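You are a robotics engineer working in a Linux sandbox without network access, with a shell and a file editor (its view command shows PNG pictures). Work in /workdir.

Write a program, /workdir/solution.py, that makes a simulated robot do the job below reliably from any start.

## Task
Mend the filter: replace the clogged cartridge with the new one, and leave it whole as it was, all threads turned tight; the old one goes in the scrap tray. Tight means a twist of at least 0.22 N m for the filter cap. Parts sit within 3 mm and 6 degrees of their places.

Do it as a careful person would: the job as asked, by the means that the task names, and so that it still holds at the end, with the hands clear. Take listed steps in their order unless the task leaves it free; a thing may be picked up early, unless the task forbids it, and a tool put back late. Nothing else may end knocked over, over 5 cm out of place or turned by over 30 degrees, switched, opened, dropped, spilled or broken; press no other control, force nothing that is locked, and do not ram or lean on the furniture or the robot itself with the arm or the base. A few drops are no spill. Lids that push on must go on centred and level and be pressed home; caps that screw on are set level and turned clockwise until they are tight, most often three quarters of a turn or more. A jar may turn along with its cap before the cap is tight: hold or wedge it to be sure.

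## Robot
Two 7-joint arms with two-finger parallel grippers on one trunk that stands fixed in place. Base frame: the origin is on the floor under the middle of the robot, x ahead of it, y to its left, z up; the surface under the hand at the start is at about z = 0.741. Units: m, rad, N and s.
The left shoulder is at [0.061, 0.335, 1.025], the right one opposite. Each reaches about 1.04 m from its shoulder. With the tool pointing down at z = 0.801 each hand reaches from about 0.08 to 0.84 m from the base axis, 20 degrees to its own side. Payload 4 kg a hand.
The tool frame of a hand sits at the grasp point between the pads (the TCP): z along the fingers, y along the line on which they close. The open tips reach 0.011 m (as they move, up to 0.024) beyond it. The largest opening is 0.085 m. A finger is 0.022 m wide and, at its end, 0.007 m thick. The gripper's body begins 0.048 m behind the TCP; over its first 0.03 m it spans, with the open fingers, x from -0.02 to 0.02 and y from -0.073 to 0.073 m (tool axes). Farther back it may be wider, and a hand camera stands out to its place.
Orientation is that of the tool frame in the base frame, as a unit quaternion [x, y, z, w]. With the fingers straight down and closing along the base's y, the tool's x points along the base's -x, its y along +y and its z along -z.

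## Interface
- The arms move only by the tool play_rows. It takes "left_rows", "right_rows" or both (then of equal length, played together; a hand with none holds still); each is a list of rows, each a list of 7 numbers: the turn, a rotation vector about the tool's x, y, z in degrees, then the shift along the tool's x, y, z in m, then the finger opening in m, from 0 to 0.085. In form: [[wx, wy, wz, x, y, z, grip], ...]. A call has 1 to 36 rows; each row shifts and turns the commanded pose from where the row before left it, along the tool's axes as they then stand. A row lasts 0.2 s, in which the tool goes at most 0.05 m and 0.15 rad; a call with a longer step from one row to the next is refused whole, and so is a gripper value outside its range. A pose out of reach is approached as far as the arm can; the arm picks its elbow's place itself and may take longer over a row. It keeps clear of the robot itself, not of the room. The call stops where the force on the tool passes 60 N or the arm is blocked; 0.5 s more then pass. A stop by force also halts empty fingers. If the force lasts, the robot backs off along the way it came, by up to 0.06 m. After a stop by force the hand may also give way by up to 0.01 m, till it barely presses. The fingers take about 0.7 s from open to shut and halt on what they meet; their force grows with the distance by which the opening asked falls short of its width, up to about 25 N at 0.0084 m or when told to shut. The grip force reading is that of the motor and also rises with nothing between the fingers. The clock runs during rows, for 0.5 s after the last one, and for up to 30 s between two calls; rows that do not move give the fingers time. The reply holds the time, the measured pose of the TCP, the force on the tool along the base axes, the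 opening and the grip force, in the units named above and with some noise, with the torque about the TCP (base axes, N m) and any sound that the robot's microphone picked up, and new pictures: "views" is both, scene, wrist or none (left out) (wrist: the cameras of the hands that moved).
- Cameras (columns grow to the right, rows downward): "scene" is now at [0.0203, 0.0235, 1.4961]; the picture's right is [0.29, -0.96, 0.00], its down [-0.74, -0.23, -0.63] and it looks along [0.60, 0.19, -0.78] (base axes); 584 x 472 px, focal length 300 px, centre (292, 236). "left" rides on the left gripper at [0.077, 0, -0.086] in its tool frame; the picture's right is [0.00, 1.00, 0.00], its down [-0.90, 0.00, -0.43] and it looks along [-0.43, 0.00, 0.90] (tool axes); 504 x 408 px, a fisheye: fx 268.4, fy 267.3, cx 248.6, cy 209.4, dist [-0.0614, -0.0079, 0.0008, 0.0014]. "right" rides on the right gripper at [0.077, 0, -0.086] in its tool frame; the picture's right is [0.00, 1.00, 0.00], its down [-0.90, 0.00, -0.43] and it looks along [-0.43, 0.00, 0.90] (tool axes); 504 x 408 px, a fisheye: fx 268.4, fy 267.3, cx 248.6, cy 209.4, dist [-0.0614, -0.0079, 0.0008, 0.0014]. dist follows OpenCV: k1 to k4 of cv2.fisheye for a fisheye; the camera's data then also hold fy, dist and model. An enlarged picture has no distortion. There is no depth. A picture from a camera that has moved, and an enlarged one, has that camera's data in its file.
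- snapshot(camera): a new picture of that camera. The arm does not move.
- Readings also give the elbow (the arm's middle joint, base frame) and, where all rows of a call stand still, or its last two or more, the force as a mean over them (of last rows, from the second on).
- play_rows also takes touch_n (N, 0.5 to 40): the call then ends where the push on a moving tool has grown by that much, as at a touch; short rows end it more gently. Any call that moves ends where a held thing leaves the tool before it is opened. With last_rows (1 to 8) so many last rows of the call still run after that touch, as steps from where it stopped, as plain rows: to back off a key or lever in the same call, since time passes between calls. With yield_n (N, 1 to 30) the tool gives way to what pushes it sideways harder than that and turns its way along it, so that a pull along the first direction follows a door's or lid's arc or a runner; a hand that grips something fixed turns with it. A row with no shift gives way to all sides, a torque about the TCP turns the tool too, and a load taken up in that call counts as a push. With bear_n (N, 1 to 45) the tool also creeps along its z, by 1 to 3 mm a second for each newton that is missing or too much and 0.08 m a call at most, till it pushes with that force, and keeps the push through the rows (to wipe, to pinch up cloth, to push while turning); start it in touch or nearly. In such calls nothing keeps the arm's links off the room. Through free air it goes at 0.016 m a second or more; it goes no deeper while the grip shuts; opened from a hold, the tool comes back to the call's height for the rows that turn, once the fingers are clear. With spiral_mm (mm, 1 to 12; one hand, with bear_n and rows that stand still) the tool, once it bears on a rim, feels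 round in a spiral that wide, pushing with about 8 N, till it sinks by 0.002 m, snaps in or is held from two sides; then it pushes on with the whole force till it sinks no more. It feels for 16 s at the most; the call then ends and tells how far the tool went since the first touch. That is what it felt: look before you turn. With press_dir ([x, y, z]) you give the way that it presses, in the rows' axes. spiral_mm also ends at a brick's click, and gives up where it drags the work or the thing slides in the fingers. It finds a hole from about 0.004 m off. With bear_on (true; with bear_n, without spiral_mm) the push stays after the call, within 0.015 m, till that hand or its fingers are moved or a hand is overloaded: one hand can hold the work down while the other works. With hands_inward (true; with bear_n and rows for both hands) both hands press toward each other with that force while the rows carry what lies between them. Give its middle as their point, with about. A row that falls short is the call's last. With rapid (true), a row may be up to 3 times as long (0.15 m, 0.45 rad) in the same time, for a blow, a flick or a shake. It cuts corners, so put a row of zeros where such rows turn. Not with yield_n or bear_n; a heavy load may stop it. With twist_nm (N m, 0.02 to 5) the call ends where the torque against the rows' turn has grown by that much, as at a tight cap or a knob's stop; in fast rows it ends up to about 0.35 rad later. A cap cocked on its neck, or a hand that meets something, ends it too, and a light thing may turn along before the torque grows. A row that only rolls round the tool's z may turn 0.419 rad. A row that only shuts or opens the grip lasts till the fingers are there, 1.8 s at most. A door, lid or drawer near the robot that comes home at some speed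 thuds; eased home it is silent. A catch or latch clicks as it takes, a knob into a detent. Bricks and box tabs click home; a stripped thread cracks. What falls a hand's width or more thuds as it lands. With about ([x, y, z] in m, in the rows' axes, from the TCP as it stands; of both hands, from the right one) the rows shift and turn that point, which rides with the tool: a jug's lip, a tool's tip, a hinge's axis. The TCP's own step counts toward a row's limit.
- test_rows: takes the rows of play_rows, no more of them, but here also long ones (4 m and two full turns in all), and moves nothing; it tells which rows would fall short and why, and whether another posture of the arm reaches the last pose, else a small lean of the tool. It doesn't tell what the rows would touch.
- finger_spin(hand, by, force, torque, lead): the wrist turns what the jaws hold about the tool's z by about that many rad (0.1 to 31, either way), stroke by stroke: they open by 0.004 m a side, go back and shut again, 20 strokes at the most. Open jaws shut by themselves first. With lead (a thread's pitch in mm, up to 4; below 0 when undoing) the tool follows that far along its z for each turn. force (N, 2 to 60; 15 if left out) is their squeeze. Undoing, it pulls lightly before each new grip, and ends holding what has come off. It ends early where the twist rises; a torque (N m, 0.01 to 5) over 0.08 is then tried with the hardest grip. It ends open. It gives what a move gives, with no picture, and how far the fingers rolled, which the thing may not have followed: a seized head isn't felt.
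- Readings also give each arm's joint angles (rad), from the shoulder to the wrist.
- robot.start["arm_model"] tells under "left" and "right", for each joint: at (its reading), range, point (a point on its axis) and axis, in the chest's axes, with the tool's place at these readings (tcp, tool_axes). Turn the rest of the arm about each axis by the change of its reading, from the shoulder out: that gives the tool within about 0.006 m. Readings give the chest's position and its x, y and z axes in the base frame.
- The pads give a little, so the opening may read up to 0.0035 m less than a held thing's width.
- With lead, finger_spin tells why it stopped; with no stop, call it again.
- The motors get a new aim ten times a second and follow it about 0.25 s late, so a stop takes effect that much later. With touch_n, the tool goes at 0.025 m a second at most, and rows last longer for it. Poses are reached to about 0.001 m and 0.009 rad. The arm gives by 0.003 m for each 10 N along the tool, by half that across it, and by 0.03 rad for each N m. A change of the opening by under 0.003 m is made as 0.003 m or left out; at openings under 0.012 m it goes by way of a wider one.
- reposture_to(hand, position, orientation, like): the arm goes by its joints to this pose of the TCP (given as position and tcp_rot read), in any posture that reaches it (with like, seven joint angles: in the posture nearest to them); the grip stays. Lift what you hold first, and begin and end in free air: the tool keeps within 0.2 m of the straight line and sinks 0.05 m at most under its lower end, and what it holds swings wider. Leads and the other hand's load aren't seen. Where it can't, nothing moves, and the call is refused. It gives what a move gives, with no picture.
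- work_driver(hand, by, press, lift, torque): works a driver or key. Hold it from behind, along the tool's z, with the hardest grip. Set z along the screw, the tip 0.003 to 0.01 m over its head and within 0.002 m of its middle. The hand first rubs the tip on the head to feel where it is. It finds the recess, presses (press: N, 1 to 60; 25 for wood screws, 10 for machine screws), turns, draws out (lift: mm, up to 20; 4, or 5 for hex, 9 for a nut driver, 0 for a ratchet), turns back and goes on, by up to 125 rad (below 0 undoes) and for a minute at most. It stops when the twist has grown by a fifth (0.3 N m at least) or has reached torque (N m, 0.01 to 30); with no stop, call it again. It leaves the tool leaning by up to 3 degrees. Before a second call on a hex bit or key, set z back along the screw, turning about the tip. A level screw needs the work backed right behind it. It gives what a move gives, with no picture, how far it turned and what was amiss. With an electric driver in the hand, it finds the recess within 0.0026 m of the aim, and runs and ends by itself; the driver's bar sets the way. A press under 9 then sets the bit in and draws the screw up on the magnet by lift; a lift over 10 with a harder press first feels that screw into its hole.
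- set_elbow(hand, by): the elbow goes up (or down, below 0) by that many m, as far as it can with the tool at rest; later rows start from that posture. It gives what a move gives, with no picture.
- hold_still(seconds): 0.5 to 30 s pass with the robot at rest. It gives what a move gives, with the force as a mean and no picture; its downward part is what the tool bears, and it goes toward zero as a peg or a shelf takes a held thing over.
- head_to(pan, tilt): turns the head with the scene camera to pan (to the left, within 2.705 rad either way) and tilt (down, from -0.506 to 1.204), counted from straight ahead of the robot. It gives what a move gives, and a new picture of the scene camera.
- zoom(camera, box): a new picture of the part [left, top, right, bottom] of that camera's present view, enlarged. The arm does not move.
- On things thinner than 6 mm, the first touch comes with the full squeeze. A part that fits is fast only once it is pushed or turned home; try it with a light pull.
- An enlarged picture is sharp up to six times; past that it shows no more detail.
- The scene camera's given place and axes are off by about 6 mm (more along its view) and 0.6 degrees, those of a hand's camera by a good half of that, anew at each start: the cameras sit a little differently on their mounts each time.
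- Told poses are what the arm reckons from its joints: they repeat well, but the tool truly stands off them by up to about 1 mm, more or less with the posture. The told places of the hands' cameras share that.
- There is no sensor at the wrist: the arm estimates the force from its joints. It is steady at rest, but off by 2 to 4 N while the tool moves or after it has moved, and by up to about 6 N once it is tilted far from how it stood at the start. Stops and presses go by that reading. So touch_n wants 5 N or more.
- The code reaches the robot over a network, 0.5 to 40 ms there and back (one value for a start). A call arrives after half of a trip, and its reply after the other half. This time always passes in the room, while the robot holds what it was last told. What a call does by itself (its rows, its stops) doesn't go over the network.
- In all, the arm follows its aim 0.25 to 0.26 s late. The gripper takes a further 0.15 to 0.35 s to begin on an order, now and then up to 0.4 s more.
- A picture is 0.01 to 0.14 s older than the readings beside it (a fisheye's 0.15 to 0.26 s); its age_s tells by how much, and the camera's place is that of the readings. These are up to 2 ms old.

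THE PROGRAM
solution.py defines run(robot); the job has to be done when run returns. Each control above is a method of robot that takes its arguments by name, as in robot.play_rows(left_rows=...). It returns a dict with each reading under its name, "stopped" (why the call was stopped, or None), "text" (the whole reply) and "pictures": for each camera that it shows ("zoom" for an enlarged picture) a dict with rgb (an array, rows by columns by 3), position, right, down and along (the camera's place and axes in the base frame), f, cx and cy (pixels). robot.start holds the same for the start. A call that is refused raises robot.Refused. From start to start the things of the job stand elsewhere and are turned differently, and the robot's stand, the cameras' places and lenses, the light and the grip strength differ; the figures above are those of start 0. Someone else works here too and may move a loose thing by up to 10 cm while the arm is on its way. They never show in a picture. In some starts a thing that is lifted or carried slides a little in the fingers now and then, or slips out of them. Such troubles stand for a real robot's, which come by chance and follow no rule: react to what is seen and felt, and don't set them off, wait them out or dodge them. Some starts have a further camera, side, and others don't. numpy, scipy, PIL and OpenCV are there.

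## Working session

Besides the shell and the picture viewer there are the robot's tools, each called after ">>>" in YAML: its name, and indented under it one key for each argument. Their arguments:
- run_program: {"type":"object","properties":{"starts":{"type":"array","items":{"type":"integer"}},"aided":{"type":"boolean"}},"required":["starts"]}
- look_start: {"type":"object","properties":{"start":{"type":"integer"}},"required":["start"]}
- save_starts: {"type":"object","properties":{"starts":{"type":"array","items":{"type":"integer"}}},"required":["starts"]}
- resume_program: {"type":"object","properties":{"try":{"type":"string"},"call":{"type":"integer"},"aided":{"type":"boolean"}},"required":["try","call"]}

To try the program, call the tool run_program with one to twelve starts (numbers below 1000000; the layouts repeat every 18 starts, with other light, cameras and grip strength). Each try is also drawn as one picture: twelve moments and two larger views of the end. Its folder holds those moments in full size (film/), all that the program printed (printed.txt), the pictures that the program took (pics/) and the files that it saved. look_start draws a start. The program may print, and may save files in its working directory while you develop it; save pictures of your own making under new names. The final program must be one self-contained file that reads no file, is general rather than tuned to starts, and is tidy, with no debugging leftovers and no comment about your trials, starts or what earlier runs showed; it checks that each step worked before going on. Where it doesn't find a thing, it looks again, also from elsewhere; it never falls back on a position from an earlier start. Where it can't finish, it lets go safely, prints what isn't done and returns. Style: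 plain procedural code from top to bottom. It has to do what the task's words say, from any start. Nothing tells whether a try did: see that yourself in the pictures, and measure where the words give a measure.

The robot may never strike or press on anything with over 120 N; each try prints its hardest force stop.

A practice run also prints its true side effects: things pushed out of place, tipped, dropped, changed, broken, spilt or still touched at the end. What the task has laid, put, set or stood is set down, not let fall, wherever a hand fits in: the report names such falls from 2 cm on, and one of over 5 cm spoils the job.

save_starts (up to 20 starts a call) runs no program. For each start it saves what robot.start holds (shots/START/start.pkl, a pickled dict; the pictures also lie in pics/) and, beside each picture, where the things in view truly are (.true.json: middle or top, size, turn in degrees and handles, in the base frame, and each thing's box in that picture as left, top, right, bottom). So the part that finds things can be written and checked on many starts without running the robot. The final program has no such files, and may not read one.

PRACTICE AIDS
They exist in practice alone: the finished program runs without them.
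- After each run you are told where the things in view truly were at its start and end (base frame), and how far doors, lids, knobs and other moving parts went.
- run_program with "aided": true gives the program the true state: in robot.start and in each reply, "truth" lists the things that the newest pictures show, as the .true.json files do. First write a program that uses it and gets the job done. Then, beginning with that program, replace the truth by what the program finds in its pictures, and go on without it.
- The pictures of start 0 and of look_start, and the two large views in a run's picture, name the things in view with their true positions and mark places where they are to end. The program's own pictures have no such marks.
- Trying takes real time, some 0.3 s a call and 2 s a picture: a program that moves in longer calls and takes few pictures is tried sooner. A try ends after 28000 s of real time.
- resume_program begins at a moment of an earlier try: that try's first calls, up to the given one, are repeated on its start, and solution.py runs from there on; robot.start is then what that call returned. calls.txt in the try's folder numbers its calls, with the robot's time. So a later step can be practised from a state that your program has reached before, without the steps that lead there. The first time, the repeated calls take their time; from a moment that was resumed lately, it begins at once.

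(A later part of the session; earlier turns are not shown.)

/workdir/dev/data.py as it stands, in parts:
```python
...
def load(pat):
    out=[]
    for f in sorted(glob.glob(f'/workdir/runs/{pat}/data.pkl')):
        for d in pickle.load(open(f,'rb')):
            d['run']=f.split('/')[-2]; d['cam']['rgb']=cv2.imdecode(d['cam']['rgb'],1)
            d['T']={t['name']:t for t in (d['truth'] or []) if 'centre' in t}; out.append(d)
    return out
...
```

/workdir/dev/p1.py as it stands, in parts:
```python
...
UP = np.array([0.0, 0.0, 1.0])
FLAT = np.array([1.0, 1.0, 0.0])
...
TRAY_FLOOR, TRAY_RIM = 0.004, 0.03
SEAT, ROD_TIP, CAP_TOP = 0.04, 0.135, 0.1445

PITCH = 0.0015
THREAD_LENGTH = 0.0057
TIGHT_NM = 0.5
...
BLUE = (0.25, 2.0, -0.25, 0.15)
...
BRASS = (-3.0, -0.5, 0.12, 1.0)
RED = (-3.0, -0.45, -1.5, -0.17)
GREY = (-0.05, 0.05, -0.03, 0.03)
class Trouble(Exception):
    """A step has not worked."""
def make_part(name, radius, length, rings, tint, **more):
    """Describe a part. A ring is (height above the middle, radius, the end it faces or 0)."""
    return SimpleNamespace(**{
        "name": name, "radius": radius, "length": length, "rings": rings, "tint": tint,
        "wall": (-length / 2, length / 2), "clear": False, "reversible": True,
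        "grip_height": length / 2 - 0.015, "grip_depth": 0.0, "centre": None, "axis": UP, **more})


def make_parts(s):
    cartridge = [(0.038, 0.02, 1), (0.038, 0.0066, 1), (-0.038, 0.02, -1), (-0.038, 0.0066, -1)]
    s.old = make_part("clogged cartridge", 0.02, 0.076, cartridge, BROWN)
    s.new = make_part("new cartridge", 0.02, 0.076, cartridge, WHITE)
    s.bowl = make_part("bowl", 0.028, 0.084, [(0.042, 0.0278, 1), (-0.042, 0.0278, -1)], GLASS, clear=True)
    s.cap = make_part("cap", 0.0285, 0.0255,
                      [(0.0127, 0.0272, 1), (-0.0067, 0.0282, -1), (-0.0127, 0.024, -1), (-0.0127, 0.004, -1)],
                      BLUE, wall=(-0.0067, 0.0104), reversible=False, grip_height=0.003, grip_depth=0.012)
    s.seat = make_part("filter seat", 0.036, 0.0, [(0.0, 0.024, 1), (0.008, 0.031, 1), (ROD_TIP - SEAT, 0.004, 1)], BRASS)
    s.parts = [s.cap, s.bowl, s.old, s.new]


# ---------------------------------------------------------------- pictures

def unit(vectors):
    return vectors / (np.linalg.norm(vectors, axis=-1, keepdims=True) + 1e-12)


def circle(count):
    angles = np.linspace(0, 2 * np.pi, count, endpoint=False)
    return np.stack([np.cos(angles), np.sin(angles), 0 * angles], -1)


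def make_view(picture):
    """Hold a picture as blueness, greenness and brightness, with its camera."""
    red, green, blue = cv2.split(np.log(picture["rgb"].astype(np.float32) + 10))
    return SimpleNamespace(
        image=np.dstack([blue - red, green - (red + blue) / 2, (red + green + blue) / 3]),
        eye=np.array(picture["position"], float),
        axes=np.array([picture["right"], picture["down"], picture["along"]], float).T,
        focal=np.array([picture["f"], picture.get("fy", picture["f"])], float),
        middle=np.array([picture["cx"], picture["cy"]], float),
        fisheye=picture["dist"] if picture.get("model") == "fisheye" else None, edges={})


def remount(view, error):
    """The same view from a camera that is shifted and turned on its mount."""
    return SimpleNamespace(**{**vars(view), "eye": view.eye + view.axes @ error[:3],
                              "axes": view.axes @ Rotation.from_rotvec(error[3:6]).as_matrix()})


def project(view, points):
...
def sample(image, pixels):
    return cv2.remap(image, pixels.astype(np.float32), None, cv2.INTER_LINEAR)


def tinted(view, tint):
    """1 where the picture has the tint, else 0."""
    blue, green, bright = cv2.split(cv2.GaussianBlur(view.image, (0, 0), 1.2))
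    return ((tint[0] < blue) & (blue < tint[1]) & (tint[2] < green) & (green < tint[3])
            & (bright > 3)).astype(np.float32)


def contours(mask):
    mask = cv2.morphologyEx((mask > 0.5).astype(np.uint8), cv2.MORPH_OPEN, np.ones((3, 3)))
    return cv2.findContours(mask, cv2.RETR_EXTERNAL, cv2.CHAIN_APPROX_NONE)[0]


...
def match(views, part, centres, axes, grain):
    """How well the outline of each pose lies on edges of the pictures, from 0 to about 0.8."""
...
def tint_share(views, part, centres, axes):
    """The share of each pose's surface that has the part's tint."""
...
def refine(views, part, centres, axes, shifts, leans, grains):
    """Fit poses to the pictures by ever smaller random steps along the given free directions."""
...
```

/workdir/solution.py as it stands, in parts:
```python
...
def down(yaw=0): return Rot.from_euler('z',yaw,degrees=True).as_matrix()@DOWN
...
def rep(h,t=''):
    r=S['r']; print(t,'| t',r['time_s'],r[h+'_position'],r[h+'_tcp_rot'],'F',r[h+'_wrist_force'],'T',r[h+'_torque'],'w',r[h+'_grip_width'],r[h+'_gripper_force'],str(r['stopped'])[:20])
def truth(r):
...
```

```bash
cd /workdir/dev && python - <<'EOF'
t=open('p1.py').read()
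t=t.replace('''    s.seat = make_part("filter seat", 0.036, 0.0, [(0.0, 0.024, 1), (0.008, 0.031, 1), (ROD_TIP - SEAT, 0.004, 1)], BRASS)
''','''    s.seat = make_part("filter seat", 0.036, 0.0,
                       [(0.0, 0.024, 1), (0.0, 0.0288, 1), (0.006, 0.0305, 1), (ROD_TIP - SEAT, 0.004, 1)], BRASS)
''')
t=t.replace('''PITCH = 0.0015''','''ARM_REACH, WRIST_TO_TCP, FINGER_TIP = 0.733, 0.3095, 0.0234

PITCH = 0.0015''')
open('p1.py','w').write(t)
EOF
cat > p2.py <<'EOF'

def cap_hull(view, top):
    """How far the blue patch at the cap's top reaches in each direction of the picture."""
    spot = tuple(map(float, project(view, top)))
    patches = [c for c in contours(tinted(view, (0.2, *BLUE[1:]))) if cv2.contourArea(c) > 1500]
    if not patches:
        raise Trouble("the cap is not in sight")
    patch = max(patches, key=lambda c: cv2.pointPolygonTest(cv2.convexHull(c), spot, True))
    return (patch[:, 0] @ circle(48).T[:2]).max(0) + 0.5


def hull_misfit(view, hull, top):
    """By how many mm an upright cap with its top at that place overshoots the hull."""
    rings = [top + circle(96) * radius - UP * depth for radius, depth in ((0.027, 0), (0.0288, 0.0024), (0.0288, 0.0195))]
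    reach = (project(view, np.concatenate(rings)) @ circle(48).T[:2]).max(0)
    return (reach - hull) * 1000 * np.linalg.norm(top - view.eye) / view.focal[0]


def fit_cap_top(view, guess):
    hull = cap_hull(view, guess)
    fit = least_squares(lambda top: hull_misfit(view, hull, top), guess, loss="soft_l1", f_scale=0.3, x_scale=1e-3)
    if np.abs(fit.fun).mean() > 0.6:
        raise Trouble("the cap does not stand level")
    return fit.x


def find_rectangle(views, tint, middle, size):
    """The level rectangle of that tint which is nearest to the size: its centre, axes and half sides."""
    steps = np.arange(-0.4, 0.4, 0.002)
    ground = middle + np.dstack([*np.meshgrid(steps, steps), np.zeros((len(steps),) * 2)])
    mask = np.max([sample(tinted(view, tint), project(view, ground)) for view in views], 0)
    boxes = [cv2.minAreaRect(c) for c in contours(cv2.blur(mask, (5, 5)) - 0.3)]
    misfits = [np.abs(np.sort(box[1]) * 0.002 / size - 1).max() for box in boxes]
    if not boxes or min(misfits) > 0.25:
        return None
    centre, sides, angle = boxes[np.argmin(misfits)]
    quarters = round(angle / 90)
    return SimpleNamespace(centre=ground[round(centre[1]), round(centre[0])], half=np.roll(sides, quarters) * 0.001,
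                           axes=Rotation.from_euler("z", angle - 90 * quarters, degrees=True).as_matrix())


# ---------------------------------------------------------------- the arm

def bearing(vector):
    return np.degrees(np.arctan2(vector[1], vector[0]))


def outward(s, place):
    """The heading at which the wrist is in the middle of its range."""
    return bearing(place - s.shoulder)


def roll_of(s, place, heading):
    return (heading - outward(s, place) + 180) % 360 - 180


def tool_axes(heading, tilt, lean=0.0):
    """The tool frame with its camera toward the heading and the fingers tilted that way from straight down."""
    return Rotation.from_euler("ZYX", [heading, -tilt, lean], degrees=True).as_matrix() * [1, -1, -1]


def reading(s, name):
    return np.array(s.reply[f"{s.hand}_{name}"], float)


def pose(s):
    """The tool's place, heading, tilt and lean."""
    axes = Rotation.from_quat(reading(s, "tcp_rot")).as_matrix() * [1, -1, -1]
    heading, pitch, lean = Rotation.from_matrix(axes).as_euler("ZYX", degrees=True)
    return reading(s, "position"), heading, -pitch, lean


def headroom(s, place, heading, tilt):
    """How much higher the arm could hold the tool there; below zero it is out of reach."""
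    wrist = place - WRIST_TO_TCP * tool_axes(heading, tilt)[:, 2] - s.shoulder
    spare = ARM_REACH ** 2 - wrist[0] ** 2 - wrist[1] ** 2
    return np.sqrt(spare) - wrist[2] if spare > min(wrist[2], 0) ** 2 else -1.0


def rows_between(s, start, place, heading, tilt, step=0.03, turn=7.0):
    """Rows along a straight line, each making up for the rounding of those before it."""
    first = np.array([outward(s, start[0]) + roll_of(s, start[0], start[1]), *start[2:]])
    change = np.array([outward(s, place) + roll_of(s, place, heading), tilt, 0.0]) - first
    count = int(max(np.linalg.norm(place - start[0]) / step, np.linalg.norm(change) / turn)) + 1
    here, axes, rows = start[0], tool_axes(*first), []
    for share in np.arange(1, count + 1) / count:
        shift = np.round((start[0] + share * (place - start[0]) - here) @ axes, 4)
        spin = np.round(Rotation.from_matrix(axes.T @ tool_axes(*first + share * change)).as_rotvec(degrees=True), 1)
        here, axes = here + axes @ shift, axes @ Rotation.from_rotvec(spin, degrees=True).as_matrix()
        rows.append([*spin, *shift])
    return rows


def play(s, rows, **options):
    """Play rows at the present opening; tell whether the touch or twist asked for ended them."""
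    for first in range(0, len(rows), 36):
        chunk = [[*map(float, row), s.opening] for row in rows[first:first + 36]]
        s.reply = s.robot.play_rows(**{s.hand + "_rows": chunk}, **options)
        stopped = s.reply["stopped"]
        if s.load and ("left the tool" in str(stopped) or reading(s, "grip_width") < s.load.radius):
            lost, s.load = s.load, None
            lost.centre = None
            raise Trouble(f"the {lost.name} slipped out of the fingers")
        if stopped and "asked" not in stopped:
            raise Trouble(stopped)
        if stopped:
            return True
    return False


def wait(s, rows=2, **options):
    play(s, np.zeros((rows, 6)), **options)


def set_fingers(s, opening):
    s.opening = float(opening)
    wait(s)


def move(s, place, heading, tilt, step=0.03, **options):
    """Go straight to a pose; tell whether a touch ended the move."""
    if play(s, rows_between(s, pose(s), place, heading, tilt, step), **options):
        return True
    here, *angles = pose(s)
    if np.linalg.norm(here - place) > 0.005 or np.abs(tool_axes(*angles) - tool_axes(heading, tilt)).max() > 0.06:
        raise Trouble("the arm did not get to its place")
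    return False


def shift(s, rise, step=0.015, **options):
    """Move the commanded pose straight up, or down, by that much."""
    count = int(abs(rise) / step) + 1
    return play(s, [[0, 0, 0, *(tool_axes(*pose(s)[1:])[2] * rise / count)]] * count, **options)


def overhead(s, place, heading, tilt):
    """The point over a place at which the hand and its load clear the filter."""
    height = s.board + ROD_TIP + (s.load.length + 0.022 if s.load else 0.045)
    return place + UP * max(min(height - place[2], headroom(s, place, heading, tilt)), 0)


def rise(s):
    here, heading, tilt, _ = pose(s)
    above = overhead(s, here, heading, tilt)
    if above[2] > here[2] + 0.003:
        move(s, above, heading, tilt, 0.015)


def travel(s, place, heading, tilt):
    """Go up, across and down to a pose."""
    step = 0.02 if s.load else 0.04
    rise(s)
    above = overhead(s, place, heading, tilt)
    move(s, above, heading, tilt, step)
    if above[2] > place[2]:
        move(s, place, heading, tilt, 0.02)


def can_reach(s, place, heading, tilt):
    above = overhead(s, place, heading, tilt)
    rows = (rows_between(s, pose(s), above, heading, tilt, 0.08, 15.0)
            + rows_between(s, (above, heading, tilt, 0.0), place, heading, tilt, 0.08))
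    reply = s.robot.test_rows(**{s.hand + "_rows": [[*map(float, row), s.opening] for row in rows]})
    return "every row is in reach" in reply["text"]


def take_posture(s):
    """Bring the elbow up and the wrist to the middle of its range, well above the work."""
    here = reading(s, "position")
    place = s.shoulder + 0.42 * unit((here - s.shoulder) * FLAT) + UP * 0.05
    heading = outward(s, place)
    s.reply = s.robot.reposture_to(
        hand=s.hand, position=place.tolist(), orientation=Rotation.from_matrix(tool_axes(heading, 0)).as_quat().tolist(),
        like=[float(-np.sign(s.shoulder[1]) * np.radians(heading)), 0.3, 0.0, 1.4, 0.0, 1.44, 0.0])


# ---------------------------------------------------------------- finding things

def hand_view(s, picture):
    view = remount(make_view(picture), s.mount_error)
    view.image -= s.grey
    return view


def look(s):
    wait(s, views="wrist")
    pictures = s.reply["pictures"] if s.hand in s.reply["pictures"] else s.robot.snapshot(camera=s.hand)["pictures"]
    return hand_view(s, pictures[s.hand])


def zoom(s, camera, view, point, reach):
    """An enlarged picture of what lies within reach of a point."""
    half = min(reach * view.focal[0] / np.linalg.norm(point - view.eye), 190)
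    u, v = np.clip(project(view, point), half, np.array(view.image.shape[1::-1]) - half)
    return s.robot.zoom(camera=camera, box=[int(u - half), int(v - half), int(u + half), int(v + half)])["pictures"]["zoom"]


def look_closely(s, point, reach=0.06):
    return hand_view(s, zoom(s, s.hand, look(s), point, reach))


def survey(s, offsets):
    """Pictures of the work board from high up, at these offsets from the filter."""
    views = []
    for offset in offsets:
        place = s.seat.centre + np.array([*offset, 0.21])
        while headroom(s, place, outward(s, place), 20) < 0.03:
            place = place + 0.01 * unit((s.shoulder - place) * FLAT)
        travel(s, place, outward(s, place), 20)
        views.append(look(s))
    return views


def spot_filter(s):
    """Places of blue caps over brass that the head camera shows, the nearest first."""
    view = make_view(s.robot.head_to(pan=s.pan, tilt=0.95)["pictures"]["scene"])
    level = s.board + CAP_TOP - 0.01
    view = make_view(zoom(s, "scene", view, view.eye + view.axes[:, 2], 0.5))
    brass = tinted(view, (-3.0, -0.7, 0.1, 1.0))
    places = []
    for patch in contours(tinted(view, BLUE)):
        left, top, width, height = cv2.boundingRect(patch)
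        ray = view.axes @ [*(np.array([left + width / 2, top + height / 2]) - view.middle) / view.focal, 1]
        depth = (level - view.eye[2]) / ray[2]
        place = view.eye + depth * ray
        body = place + circle(24) * 0.036 + UP * (s.board + SEAT - 0.005 - level)
        if 0.04 < width * depth / view.focal[0] < 0.08 and sample(brass, project(view, body[None])).mean() > 0.25:
            places.append(place + UP * 0.01)
    return sorted(places, key=lambda place: place[0])


def guess_poses(s, views, part):
    """The poses of a part, anywhere on or around the board, that fit the pictures best."""
    random = np.random.default_rng(0)
    count = 400000
    axes = unit(random.normal(size=(count, 3)))
    axes[::4] = UP
    axes[1::4] = unit(axes[1::4] * FLAT)
    axes[2::16] = -UP
    centres = s.plate.centre + (random.uniform(-1, 1, (count, 3)) * [*(s.plate.half + 0.12), 0]) @ s.plate.axes.T
    centres[::5] = s.seat.centre + random.uniform([-0.05, -0.05, -0.02], [0.05, 0.05, 0.1], (count // 5, 3))
    centres[:, 2] += part.length / 2 * np.abs(axes[:, 2]) + part.radius * np.hypot(axes[:, 0], axes[:, 1])
    keep = (centres - s.plate.centre) @ s.plate.axes[:, 0] < s.plate.half[0]
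    votes = [sample(cv2.blur(tinted(view, part.tint), (21, 21)), project(view, centres.reshape(400, -1, 3))) for view in views]
    keep &= np.mean(votes, 0).ravel() > 0.3
    centres, axes = centres[keep][:30000], axes[keep][:30000]
    if not len(centres):
        return []
    scores = match(views, part, centres, axes, 0.003) * (0.3 + tint_share(views, part, centres, axes))
    guesses = []
    while len(guesses) < 4 and scores.max() > 0.05:
        close = np.linalg.norm(centres - centres[scores.argmax()], axis=1) < 0.03
        best = np.argsort(-scores * close)[:min(12, close.sum())]
        centre, axis, score = refine(views, part, centres[best], axes[best], np.eye(3), np.eye(3), [0.003, 0.0015])
        guesses.append((score * (0.3 + tint_share(views, part, centre[None], axis[None])[0]), centre, axis))
        scores[close] = 0
    return [guess[1:] for guess in sorted(guesses, key=lambda guess: -guess[0]) if guess[0] > 0.12]


def ring_match(view, part, centre, axis, ring):
    alone = SimpleNamespace(**{**vars(part), "rings": [ring], "wall": (0, 0)})
    return match([view], alone, centre[None], axis[None], 0.0005)[0]


def hover(s, top):
    """Bring the camera over a point, with the open fingers clear above it."""
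    place = top + UP * 0.05
    heading = outward(s, place)
    tilt = next((tilt for tilt in (15, 25, 35) if headroom(s, place, heading, tilt) > 0.03), 45)
    s.opening = 0.085
    travel(s, place, heading, tilt)


def fit_upright(s, view, part):
    """Measure a part that stands near its last known place; tell whether it is there."""
    steps = np.arange(-0.021, 0.022, 0.003)
    seeds = part.centre + np.array([[x, y, 0] for x in steps for y in steps])
    shifts = np.eye(3)[:2] if part is s.seat else [[1, 0, 0], [0, 1, 0], 2 * unit(part.centre - view.eye)]
    if part is s.cap:
        try:
            centre = fit_cap_top(view, part.centre + UP * part.length / 2) - UP * part.length / 2
        except Trouble:
            return False
    else:
        centre, _, _ = refine([view], part, seeds, np.tile(UP, (len(seeds), 1)), shifts, [], [0.002, 0.001, 0.0005, 0.00025])
        if ring_match(view, part, centre, UP, part.rings[0]) < (0.15 if part is s.seat else 0.35):
            return False
        if part in (s.old, s.new) and tint_share([view], part, centre[None], UP[None])[0] < 0.5:
            return False
    part.centre, part.axis = centre, UP
    return True


def inspect_upright(s, part):
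    hover(s, part.centre + UP * part.length / 2)
    return fit_upright(s, look_closely(s, part.centre + UP * part.length / 4), part)


def inspect_all_round(s, part, centre, axis):
    """Measure a part in any pose from three sides; tell whether it is there."""
    views = []
    for offset in circle(3) * 0.065:
        place = centre * FLAT + offset + UP * max(s.board + 0.18, centre[2] + 0.09)
        place = place + 0.04 * unit((s.shoulder - place) * FLAT)
        while headroom(s, place, outward(s, place), 15) < 0.01:
            place = place + 0.01 * unit((s.shoulder - place) * FLAT)
        travel(s, place, outward(s, place), 15)
        views.append(look_closely(s, centre, 0.075))
    centre, axis, score = refine(views, part, [centre, centre], [axis, -axis], np.eye(3), np.eye(3), [0.003, 0.002, 0.001, 0.0005])
    if score < 0.25:
        return False
    if part.reversible and axis[2] < 0:
        axis = -axis
    part.centre, part.axis = centre, UP if axis[2] > 0.995 else axis
    return True


def locate(s, part):
    """Measure where a part is: first at its last known place, then all over the board."""
    if part.centre is not None and part.axis is UP and inspect_upright(s, part):
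        return
    s.opening = 0.085
    for offsets in ([(-0.05, 0.13), (-0.17, 0.0), (-0.05, -0.13)], [(-0.15, -0.2), (0.02, 0.0), (-0.15, 0.2)]):
        for centre, axis in guess_poses(s, survey(s, offsets), part):
            if inspect_all_round(s, part, centre, axis):
                if part.axis is UP:
                    inspect_upright(s, part)
                return
    part.centre = None
    raise Trouble(f"the {part.name} is nowhere to be seen")


def locate_seat(s):
    """Measure the filter's axis by its gasket, and return the picture."""
    for _ in range(2):
        hover(s, s.seat.centre + UP * (ROD_TIP - SEAT - 0.005))
        view = look_closely(s, s.seat.centre + UP * 0.05)
        if fit_upright(s, view, s.seat):
            return view
        body = find_rectangle(survey(s, [(-0.08, 0.05), (-0.03, -0.05)]), BRASS, s.seat.centre - UP * 0.01, (0.075, 0.14))
        if body:
            s.seat.centre = body.centre + UP * 0.01
    raise Trouble("the filter's seat is nowhere to be seen")


def locate_tray(s, views):
    for offsets in ([], [(-0.05, -0.13)], [(-0.15, -0.2), (-0.05, 0.13)]):
        tray = find_rectangle(views + survey(s, offsets), RED, s.seat.centre * FLAT + UP * (s.board + TRAY_RIM), (0.1, 0.12))
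        if tray:
            s.tray = tray
            return
    raise Trouble("the scrap tray is nowhere to be seen")

EOF
cat > p3.py <<'EOF'

# ---------------------------------------------------------------- room to work

def outside(excess):
    """The distance from a box, below zero within it, from how far a point passes each pair of its sides."""
    return np.linalg.norm(np.maximum(excess, 0), axis=-1) + np.minimum(excess.max(-1), 0)


def gaps(s, points, part):
    """The distance from each point to the nearest thing on the board, other than this part."""
    height = points[:, 2] - s.board
    body = np.abs((points - s.seat.centre) @ s.plate.axes + UP * SEAT)
    tray = outside(np.abs((points - s.tray.centre) @ s.tray.axes[:, :2]) - s.tray.half)
    ahead = (points - s.plate.centre) @ s.plate.axes[:, 0]
    distances = [outside(body - half) for half in ((0.036, 0.046, 0.046), (0.015, 0.07, 0.036), (0.005, 0.005, ROD_TIP))]
    distances.append(outside(np.stack([np.abs(tray) - 0.003, height - TRAY_RIM], -1)))
    distances.append(0.9 * (s.plate.half[0] - ahead) + 0.4 * height)
    for other in s.parts:
        if other is not part and other.centre is not None:
            along = (points - other.centre) @ other.axis
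            across = np.linalg.norm(np.cross(points - other.centre, other.axis), axis=-1)
            distances.append(outside(np.stack([across - other.radius, np.abs(along) - other.length / 2], -1)))
    return np.min(distances, 0)


def opening_for(part):
    return 2 * part.radius + 0.02


def hand_gap(s, part, place, heading, tilt):
    """The room round the hand, taken as a set of balls, when it is opened for this part."""
    half = opening_for(part) / 2
    finger = [(0.006, half + 0.004, 0.012, 0.006), (-0.006, half + 0.004, 0.012, 0.006), (0, half + 0.006, -0.008, 0.011),
              (0, half + 0.012, -0.03, 0.015), (0, 0.052, -0.062, 0.021)]
    balls = np.array(finger + [(x, -y, z, radius) for x, y, z, radius in finger]
                     + [(0, 0, -0.075, 0.027), (0, 0, -0.125, 0.045), (0, 0, -0.19, 0.048), (0, 0, -0.26, 0.048),
                        (0.08, 0, -0.1, 0.028)])
    points = place + balls[:, :3] @ tool_axes(heading, tilt).T
    return (gaps(s, points, part) - balls[:, 3]).min()


def choose(s, part, options):
    """Of (cost, place, heading, tilt), the cheapest pose that leaves the hand room and is in reach."""
    ranked = []
    for cost, place, heading, tilt in options:
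        roll = abs(roll_of(s, place, heading))
        if roll < 150 and place[2] + headroom(s, place, heading, tilt) > s.board + ROD_TIP + part.length:
            cramped = max(0.008 - hand_gap(s, part, place, heading, tilt), 0)
            ranked.append((cost + roll / 10 + cramped * 8000 + s.doubt * s.random.random(), place, heading, tilt))
    for option in sorted(ranked, key=lambda option: option[0])[:40]:
        if can_reach(s, *option[1:]):
            return option[1:]
    raise Trouble(f"the hand finds no way to handle the {part.name}")


def free_spots(s, part):
    """Places on the board with room all round, the best first."""
    steps = np.arange(-0.2, 0.2, 0.01)
    local = np.array([[x, y, 0] for x in steps for y in steps])
    spots = s.plate.centre + local @ s.plate.axes.T
    margin = (s.plate.half - np.abs(local[:, :2])).min(1)
    merit = (np.minimum(gaps(s, spots + UP * 0.015, part), 0.08) + 0.6 * np.minimum(margin, 0.08)
             - 0.1 * np.linalg.norm(spots - s.seat.centre, axis=1) - 0.05 * np.linalg.norm(spots - s.shoulder, axis=1))
    merit[margin < 0.04] = -1
    for _ in range(3):
        best = spots[merit.argmax()]
        merit[np.linalg.norm(spots - best, axis=1) < 0.05] = -1
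        yield best


# ---------------------------------------------------------------- handling parts

def slant_in_hand(part, axis, heading, tilt):
    """The tilt of the tool at which a part that is gripped this way stands upright."""
    x, _, z = axis @ tool_axes(heading, tilt)
    slant = np.degrees(np.arctan2(x, -z))
    return (slant + 90) % 180 - 90 if part.reversible else slant


def can_stand(slant):
    return -38 < slant < 58


def note_load(s, part):
    """Check that the fingers have the part, and note how it sits between them."""
    if abs(reading(s, "grip_width") - 2 * part.radius) > 0.005:
        raise Trouble(f"the fingers did not get hold of the {part.name}")
    here, heading, tilt, _ = pose(s)
    s.offset = (part.centre - here) @ tool_axes(heading, tilt) * [1, 0, 1]
    s.slant = slant_in_hand(part, part.axis, heading, tilt)
    s.load = part


def pick(s, part):
    """Find a part and close the fingers across it."""
    locate(s, part)
    if abs(part.axis[2]) > 0.98:
        headings = outward(s, part.centre) + np.arange(-120, 121, 15)
    else:
        headings = bearing(part.axis) + np.array([0, 180])
    options = []
    for heading in headings:
        for tilt in range(-35, 56, 5):
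            fingers = tool_axes(heading, tilt)[:, 2]
            place = part.centre - part.axis * part.grip_height * (part.axis @ fingers) - fingers * part.grip_depth
            lowest = part.centre[2] - part.length / 2 * abs(part.axis[2]) - part.radius * np.hypot(*part.axis[:2])
            place[2] = max(place[2], lowest + 0.003 - 0.021 * fingers[2] + 0.011 * np.hypot(*fingers[:2]))
            slant = slant_in_hand(part, part.axis, heading, tilt)
            if can_stand(slant) or can_stand(slant - 90 * np.sign(slant)):
                options.append((abs(slant - 15) / 2 + 20 * (not can_stand(slant)), place, heading, tilt))
    place, heading, tilt = choose(s, part, options)
    s.opening = opening_for(part)
    travel(s, place + UP * 0.055, heading, tilt)
    if move(s, place, heading, tilt, 0.005, touch_n=8):
        shift(s, 0.003)
        if reading(s, "position")[2] > place[2] + 0.007:
            raise Trouble(f"the hand met something on its way to the {part.name}")
    set_fingers(s, 0)
    note_load(s, part)


def lower(s, place, heading, tilt):
    """Lower the load until something bears it; return how far above the place that is."""
    for _ in range(6):
        if not move(s, place - UP * 0.008, heading, tilt, 0.003, touch_n=6):
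            break
        height = reading(s, "position")[2]
        shift(s, -0.002)
        if height - reading(s, "position")[2] < 0.001:
            shift(s, 0.003)
            break
    return reading(s, "position")[2] - place[2]


def let_go(s):
    part, s.load = s.load, None
    here, heading, tilt, _ = pose(s)
    part.centre = here + tool_axes(heading, tilt) @ s.offset
    part.axis = UP if abs(tilt - s.slant) < 10 else -tool_axes(heading, tilt - s.slant)[:, 2]
    set_fingers(s, opening_for(part))
    rise(s)


def put(s, spots, entry=0.0):
    """Set the load down on one of the spots, upright if the grip allows; entry is the height of what it must pass."""
    part = s.load
    upright = can_stand(s.slant)
    tilt = s.slant if upright else s.slant - 90 * np.sign(s.slant)
    options = []
    for rank, spot in enumerate(spots):
        centre = spot + UP * (part.length / 2 if upright else part.radius)
        for heading in outward(s, spot) + np.arange(-135, 136, 15):
            options.append((10 * rank, centre - tool_axes(heading, tilt) @ s.offset, heading, tilt))
    rise(s)
    place, heading, tilt = choose(s, part, options)
    travel(s, place + UP * (entry + 0.018), heading, tilt)
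    if not -0.006 < lower(s, place, heading, tilt) < 0.018:
        raise Trouble(f"the {part.name} does not go down in its place")
    let_go(s)


def calm_down(s, trouble):
    """After a step that has not worked, set down what is held and get the hand clear."""
    print("Trying again:", trouble)
    s.doubt += 10
    wait(s, 8)
    if s.load:
        put(s, free_spots(s, s.load))
    set_fingers(s, max(s.opening, 0.075))
    rise(s)
    take_posture(s)


def persist(s, step, *arguments):
    """Do a step, and again if it has not worked."""
    s.doubt = 0
    failure = None
    for _ in range(7):
        try:
            if failure:
                calm_down(s, failure)
            return step(s, *arguments)
        except (Trouble, s.robot.Refused) as trouble:
            failure = trouble
    raise Trouble(str(failure))


# ---------------------------------------------------------------- the cap's thread

def grip_cap(s, roll):
    """Close the fingers on the cap, upright on the filter's axis, with the wrist rolled that far."""
    place = s.seat.centre + UP * (CAP_TOP - SEAT + 0.0025)
    heading = outward(s, place) + roll
    here, present, _, _ = pose(s)
    set_fingers(s, 0.074)
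    if np.linalg.norm(here - place) < 0.01:
        play(s, [[0, 0, (roll_of(s, here, present) - roll) / 10, 0, 0, 0]] * 10)
        move(s, place, heading, 0)
    else:
        travel(s, place + UP * 0.024, heading, 0)
        if move(s, place, heading, 0, 0.005, touch_n=8):
            raise Trouble("the hand met something on its way to the cap")
    s.idle_twist = reading(s, "torque")[2]
    set_fingers(s, 0)
    if abs(reading(s, "grip_width") - 2 * s.cap.radius) > 0.004:
        raise Trouble("the fingers did not get hold of the cap")


def thread_rows(angle, step):
    """Rows that turn the cap clockwise by an angle and follow its thread."""
    angles = np.linspace(0, angle, int(np.ceil(abs(angle) / step)) + 1)
    return [[0, 0, turn, 0, 0, lead] for turn, lead in zip(np.diff(angles), np.diff(np.round(angles / 360 * PITCH, 4)))]


def unscrew(s):
    """Turn the cap back until a light pull lifts it, and keep hold of it."""
    for _ in range(16):
        grip_cap(s, -90)
        play(s, thread_rows(-180, 20))
        height = reading(s, "position")[2]
        shift(s, 0.0028)
        if reading(s, "position")[2] - height > 0.0015 and not shift(s, 0.008, 0.002, touch_n=6):
            s.cap.centre = reading(s, "position") + UP * (THREAD_LENGTH - 0.0025 - s.cap.length / 2)
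            s.screwed = False
            note_load(s, s.cap)
            return
    raise Trouble("the cap does not come off")


def feels_tight(s):
    """Turn on in small steps while the twist at rest keeps growing; tell whether it got to tight."""
    twists = []
    for _ in range(12):
        play(s, thread_rows(2, 2) + [[0] * 6] * 2)
        twists.append(reading(s, "torque")[2] - s.idle_twist)
        if len(twists) > 1 and np.mean(twists[-2:]) > TIGHT_NM:
            return True
    return np.mean(twists[-5:]) > 0.7 * TIGHT_NM


def screw_on(s):
    s.screwed = True
    for _ in range(16):
        grip_cap(s, 90)
        if play(s, thread_rows(180, 5), twist_nm=0.3) and feels_tight(s):
            set_fingers(s, 0.074)
            return
    raise Trouble("the cap does not get tight")


# ---------------------------------------------------------------- the steps of the job

def clear_view(s):
    """Move both hands out to their sides."""
    for s.hand, side in (("left", 1), ("right", -1)):
        s.shoulder = np.array([0.06, 0.33 * side, 1.025])
        here, heading, tilt, _ = pose(s)
        count = 10
        step = (np.array([0.33, 0.48 * side, 1.08]) - here) @ tool_axes(heading, tilt) / count
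        play(s, [[0, 0, 0, *step]] * count)


def find_filter(s):
    """Find the closed filter, choose the hand that is nearer to it and take the board's grey as neutral."""
    for s.pan in (0.0, 0.4, -0.4):
        for top in spot_filter(s):
            if s.seat.centre is None:
                s.hand, side = ("left", 1) if top[1] > -0.03 else ("right", -1)
                s.shoulder = np.array([0.06, 0.33 * side, 1.025])
                take_posture(s)
            s.seat.centre = top - UP * (CAP_TOP - SEAT)
            view = survey(s, [(0, 0)])[0]
            ground = top - UP * CAP_TOP + np.array([circle(90) * radius for radius in (0.1, 0.12, 0.14)])
            s.grey = s.grey + np.median(sample(view.image, project(view, ground)), (0, 1)) * np.float32([1, 1, 0])
            try:
                top = fit_cap_top(hand_view(s, zoom(s, s.hand, view, top, 0.065)), top)
            except Trouble:
                continue
            if abs(top[2] - s.board - CAP_TOP) < 0.035:
                return gauge_filter(s, top)
    raise Trouble("the filter is nowhere to be seen")


def gauge_filter(s, top):
    """View the cap from four sides and touch it: that gives its axis, the board's height and the camera's mounting."""
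    heading = outward(s, top)
    views = []
    for height, roll, tilt in ((0.1, 0, 20), (0.03, 90, 0), (0.03, 0, 0), (0.03, -90, 0)):
        move(s, top + UP * min(height, headroom(s, top, heading, tilt)), heading + roll, tilt)
        views.append(remount(look_closely(s, top - UP * 0.005, 0.05), -s.mount_error))
    hulls = [cap_hull(view, top) for view in views]
    set_fingers(s, 0)
    if not move(s, top + UP * (FINGER_TIP - 0.02), heading - 90, 0, 0.0015, touch_n=6):
        raise Trouble("the fingers did not touch the cap")
    level = reading(s, "position")[2] - FINGER_TIP
    shift(s, 0.008)

    def misfit(x):
        return np.concatenate([hull_misfit(remount(view, x), hull, np.array([x[6], x[7], level]))
                               for view, hull in zip(views, hulls)] + [x[:3] * 200, x[3:6] * 100])

    fit = least_squares(misfit, [0] * 6 + [*top[:2]], loss="soft_l1", f_scale=0.3, x_scale=1e-3)
    if np.abs(fit.fun).mean() > 0.4:
        raise Trouble("the views of the cap do not agree")
    s.mount_error = fit.x[:6]
    s.board = level - CAP_TOP
    s.seat.centre = np.array([*fit.x[6:], s.board + SEAT])
    for part, foot in ((s.old, 0), (s.bowl, 0), (s.cap, CAP_TOP - SEAT - s.cap.length)):
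        part.centre = s.seat.centre + UP * (foot + part.length / 2)


def map_board(s):
    """Find the work board, the scrap tray and the new cartridge."""
    set_fingers(s, 0.085)
    views = survey(s, np.array([(-0.07, -0.12), (-0.07, 0.14)]) + s.random.uniform(-1, 1, (2, 2)) * min(s.doubt / 300, 0.06))
    s.plate = find_rectangle(views, GREY, s.seat.centre - UP * SEAT, (0.37, 0.43))
    if not s.plate:
        raise Trouble("the work board is nowhere to be seen")
    locate_tray(s, views)
    guesses = guess_poses(s, views, s.new)
    if not guesses:
        raise Trouble("the new cartridge is nowhere to be seen")
    s.new.centre = guesses[0][0] * FLAT + UP * (s.board + s.new.length / 2)


def set_aside(s, part):
    if part is s.cap and s.screwed:
        locate(s, part)
        s.seat.centre = part.centre * FLAT + UP * s.seat.centre[2]
        unscrew(s)
    else:
        pick(s, part)
    put(s, free_spots(s, part))


def scrap(s, part):
    pick(s, part)
    rise(s)
    locate_tray(s, [look(s)])
    put(s, [s.tray.centre + UP * (TRAY_FLOOR - TRAY_RIM)], TRAY_RIM)
    locate(s, part)
    locate_tray(s, [look(s)])
    if (np.abs((part.centre - s.tray.centre) @ s.tray.axes) > [*(s.tray.half - 0.015), 0.02]).any():
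        raise Trouble(f"the {part.name} is not in the tray")


def fit_on(s, part, foot=0.0):
    """Lower a part over the filter's rod until its foot is that high above the seat."""
    for _ in range(4):
        pick(s, part)
        if part.axis is UP and 5 < s.slant < 30:
            break
        put(s, free_spots(s, part))
    else:
        raise Trouble(f"the {part.name} does not stand upright")
    put(s, [s.seat.centre + UP * foot], ROD_TIP - SEAT - foot)
    if part is not s.cap:
        if not fit_upright(s, locate_seat(s), part):
            raise Trouble(f"the {part.name} is not on the filter")
        if np.linalg.norm(part.centre - s.seat.centre - UP * part.length / 2) > 0.003:
            raise Trouble(f"the {part.name} does not sit home")


def close_filter(s):
    if s.screwed:
        set_aside(s, s.cap)
    if s.doubt:
        locate_seat(s)
    fit_on(s, s.cap, CAP_TOP - SEAT - s.cap.length + THREAD_LENGTH)
    screw_on(s)
    if not inspect_upright(s, s.cap) or s.cap.centre[2] + s.cap.length / 2 > s.board + CAP_TOP + 0.002:
        raise Trouble("the cap is tight but not home")


def install(s, part):
    if s.doubt or part is s.new:
        locate_seat(s)
    fit_on(s, part)


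def run(robot):
    s = SimpleNamespace(robot=robot, reply=robot.start, opening=0.085, load=None, screwed=True, board=0.75,
                        mount_error=np.zeros(6), grey=np.zeros(3, np.float32), random=np.random.default_rng(0))
    make_parts(s)
    steps = [("clear the view", clear_view), ("find the filter", find_filter), ("find the other things", map_board),
             ("take the cap off", set_aside, s.cap), ("take the bowl off", set_aside, s.bowl),
             ("put the clogged cartridge in the tray", scrap, s.old), ("put the new cartridge in", install, s.new),
             ("put the bowl back", install, s.bowl), ("screw the cap tight", close_filter)]
    try:
        while steps:
            persist(s, *steps[0][1:])
            steps.pop(0)
        print("The filter is mended.")
    except Trouble as trouble:
        print(f"Stopped because {trouble}. Not done:", ", ".join(step[0] for step in steps))
    rise(s)
    take_posture(s)
EOF
cat > hooks.py <<'EOF'


# ======== development hooks ========
import builtins as _b, pickle as _pk, traceback as _tb, time as _time
_LOG = open('log.txt', 'w'); _DATA = []; _H = dict(truth=None, s=None, depth=0, n=0, tag=[], T={})
_SHORT = {'filter cap': 'cap', 'filter bowl': 'bowl', 'clogged cartridge': 'old', 'new cartridge': 'new', 'scrap tray': 'tray', 'filter body': 'body'}
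def _log(*a): _b.print('  ' * _H['depth'] + ' '.join(map(str, a)), file=_LOG, flush=True)
def print(*a): _b.print('[%d]' % _H['n'], *a); _log('PRINT', *a)
def _f(x):
    if isinstance(x, SimpleNamespace): return getattr(x, 'name', None) or ('rect%s%s' % (_f(x.centre), _f(x.half)) if hasattr(x, 'half') else '.')
    if isinstance(x, np.ndarray): return str(np.round(x, 4).tolist()) if x.size < 10 else '..'
    if isinstance(x, (list, tuple)): return '(' + ','.join(_f(i) for i in x[:6]) + ')'
    if isinstance(x, (float, np.floating)): return '%.4g' % x
    return str(x)[:30]
def _truth():
    return ' '.join('%s%s t%s y%.0f' % (_SHORT[n], t['centre'], t['tilt'], t['yaw']) for n, t in _H['T'].items() if n in _SHORT)
class _Robot:
    def __init__(self, r): self.r = r; self.start = r.start; self.Refused = r.Refused
    def __getattr__(self, k):
        def call(**kw):
            _H['n'] += 1
            r = getattr(self.r, k)(**kw); s = _H['s']; h = getattr(s, 'hand', 'left')
            if r.get('truth') and r.get('pictures'):
                _H['truth'] = r['truth']; _H['T'] = {t['name']: t for t in r['truth'] if 'centre' in t}
                if k != 'zoom': _log('   TRUE', _truth())
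            if k == 'test_rows':
                if 'every row' not in r['text']: _log('   test:', r['text'][:200].replace('\n', ' '))
            elif h + '_position' in r and k != 'zoom':
                x = [l[:110] for l in r['text'].split('\n') if not l.startswith(('left', 'right', 'chest', 'head', 'time')) and 'asked' not in l]
                _log('  #%d t%.1f' % (_H['n'], r['time_s']), r[h + '_position'], 'F', r[h + '_wrist_force'], 'Tz', r[h + '_torque'][2], 'w', r[h + '_grip_width'], 'STOP' if r['stopped'] else '', ('>> ' + str(x)) if x else '')
            for name, p in (r.get('pictures') or {}).items():
                if KEEP:
                    c = dict(p); c['rgb'] = cv2.imencode('.png', c['rgb'])[1]
                    _DATA.append(dict(tag='/'.join(_H['tag']), n=_H['n'], kind=name, cam=c, truth=r.get('truth'), state=_pk.loads(_pk.dumps({a: getattr(s, a, None) for a in ('mount_error', 'grey', 'board', 'plate', 'seat', 'tray', 'parts')}))))
            return r
        return call
def _wrap(name):
    fn = globals()[name]
    def w(*a, **k):
        if a and hasattr(a[0], 'robot'): _H['s'] = a[0]
        args = ' '.join(_f(x) for x in a if not hasattr(x, 'robot'))
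        _log('>', name, args); _H['depth'] += 1; _H['tag'].append(name + ''.join(':' + x.name.split()[0] for x in a if hasattr(x, 'rings')))
        try:
            if name in BEFORE: BEFORE[name](*a)
            r = fn(*a, **k)
        finally: _H['depth'] -= 1; _H['tag'].pop()
        parts = [x for x in a if hasattr(x, 'rings') and x.centre is not None]
        if r is not None or name.startswith(('locate', 'fit')): _log('<', name, '=', _f(r), *[x.name + _f(x.centre) + _f(np.round(x.axis, 2)) for x in parts])
        if name == 'gauge_filter': _log('< gauge', _f(a[0].seat.centre), _f(a[0].mount_error), _f(a[0].grey))
        return r
    globals()[name] = w
KEEP = True; BEFORE = {}
for _n in 'spot_filter find_filter gauge_filter map_board find_rectangle guess_poses set_aside scrap install close_filter fit_on pick put lower choose locate locate_seat fit_upright ring_match inspect_all_round unscrew screw_on feels_tight calm_down fit_cap_top'.split():
    if _n in globals(): _wrap(_n)
_run = run
def run(robot):
    try: _run(_Robot(robot))
    except Exception: _b.print(_tb.format_exc()[-900:]); _log(_tb.format_exc())
    finally:
        _b.print('calls', _H['n'], 'time', _H['s'].reply['time_s'], 'hand', _H['s'].hand, 'cpu %.0f' % _time.process_time())
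        if KEEP: _pk.dump(_DATA, open('data.pkl', 'wb'))
EOF
cat > mk.sh <<'EOF'
#!/bin/bash
# usage: mk.sh [extra files]  -> solution.py with hooks ; mk.sh clean -> final
cd /workdir/dev
cat p1.py p2.py p3.py > sol.py
if [ "$1" = clean ]; then cp sol.py ../solution.py; else cat sol.py hooks.py "$@" > ../solution.py; fi
python -m py_compile ../solution.py && wc -l ../solution.py
EOF
chmod +x mk.sh; sed -i 's/if part in (s.old, s.new) and/if (part is s.old or part is s.new) and/' p2.py; ./mk.sh; df -h /workdir | tail -1
```

```text
1006 ../solution.py
/dev/vda        252G  1.8G   80G   3% /
```

>>> run_program:
  starts: [1,4]
  aided: true

```text
start 1: the program ran to its end; ended at 472 s after 259 calls; force stops 0; side effects: none; picture: runs/010_start1/film.png
truly, at the start (base frame, m): new cartridge middle [0.453, 0.219, 0.786], turned 132.0 degrees; filter bowl middle [0.544, 0.052, 0.83], turned -78.0 degrees; filter cap middle [0.544, 0.052, 0.88], turned -78.0 degrees; clogged cartridge middle [0.544, 0.052, 0.826], turned -78.0 degrees; scrap tray top [0.566, -0.104, 0.752], turned -78.0 degrees; green coupling middle [0.537, 0.375, 0.756], turned -113.0 degrees; scrap tray middle [0.566, -0.104, 0.763], turned -78.0 degrees; blue coupling middle [0.571, 0.443, 0.756], turned -81.0 degrees; orange coupling middle [0.629, 0.394, 0.756], turned -109.0 degrees; filter body middle [0.544, 0.052, 0.815], turned -78.0 degrees; pink coupling middle [0.663, 0.462, 0.756], turned -81.0 degrees; green tube middle [0.495, 0.583, 0.751]; filter work board middle [0.602, 0.064, 0.743], turned -78.0 degrees; filter leaflet middle [0.768, 0.098, 0.881], turned -78.0 degrees
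truly, at the end (base frame, m): new cartridge middle [0.544, 0.052, 0.826], turned 117.0 degrees; filter bowl middle [0.542, 0.052, 0.83], turned -80.0 degrees; filter cap middle [0.543, 0.052, 0.88], turned 170.0 degrees; clogged cartridge middle [0.567, -0.102, 0.79], turned -88.0 degrees; scrap tray top [0.566, -0.105, 0.752], turned -78.0 degrees; filter body middle [0.543, 0.052, 0.815], turned -79.0 degrees; filter work board middle [0.602, 0.064, 0.743], turned -78.0 degrees; scrap tray middle [0.566, -0.105, 0.763], turned -78.0 degrees; filter leaflet middle [0.768, 0.098, 0.881], turned -78.0 degrees; green coupling middle [0.537, 0.375, 0.756], turned -113.0 degrees
[258] The filter is mended.
calls 259 time 472.2 hand left cpu 5

start 4: the program ran to its end; ended at 419 s after 268 calls; force stops 0; side effects: filter bowl is still touched; picture: runs/010_start4/film.png
truly, at the start (base frame, m): new cartridge middle [0.66, -0.117, 0.795], turned 79.0 degrees; filter bowl middle [0.557, -0.153, 0.839], turned -105.0 degrees; filter cap middle [0.557, -0.153, 0.889], turned -105.0 degrees; clogged cartridge middle [0.557, -0.153, 0.835], turned -105.0 degrees; scrap tray top [0.508, -0.303, 0.761], turned -105.0 degrees; scrap tray middle [0.508, -0.303, 0.772], turned -105.0 degrees; green coupling middle [0.694, 0.14, 0.765], turned -139.0 degrees; filter body middle [0.557, -0.153, 0.824], turned -105.0 degrees; filter work board middle [0.615, -0.168, 0.752], turned -105.0 degrees; orange coupling middle [0.785, 0.116, 0.765], turned -135.0 degrees; blue coupling middle [0.755, 0.186, 0.765], turned -107.0 degrees; filter leaflet middle [0.778, -0.21, 0.889], turned -105.0 degrees
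truly, at the end (base frame, m): new cartridge middle [0.558, -0.154, 0.835], turned 79.0 degrees; filter bowl middle [0.409, -0.091, 1.063], turned -92.0 degrees; filter cap middle [0.437, -0.149, 0.77], turned 6.0 degrees; clogged cartridge middle [0.528, -0.301, 0.799], turned -120.0 degrees; scrap tray top [0.508, -0.303, 0.761], turned -105.0 degrees; filter body middle [0.557, -0.154, 0.824], turned -104.0 degrees; scrap tray middle [0.508, -0.303, 0.772], turned -105.0 degrees; filter work board middle [0.615, -0.168, 0.752], turned -105.0 degrees; filter leaflet middle [0.779, -0.211, 0.889], turned -105.0 degrees
[230] Trying again: the bowl does not go down in its place
[236] Trying again: the bowl does not go down in its place
[242] Trying again: the bowl does not go down in its place
[248] Trying again: the bowl does not go down in its place
[254] Trying again: the bowl does not go down in its place
[260] Trying again: the bowl does not go down in its place
[266] Stopped because the bowl does not go down in its place. Not done: put the bowl back, screw the cap tight
calls 268 time 418.7 hand right cpu 9
```

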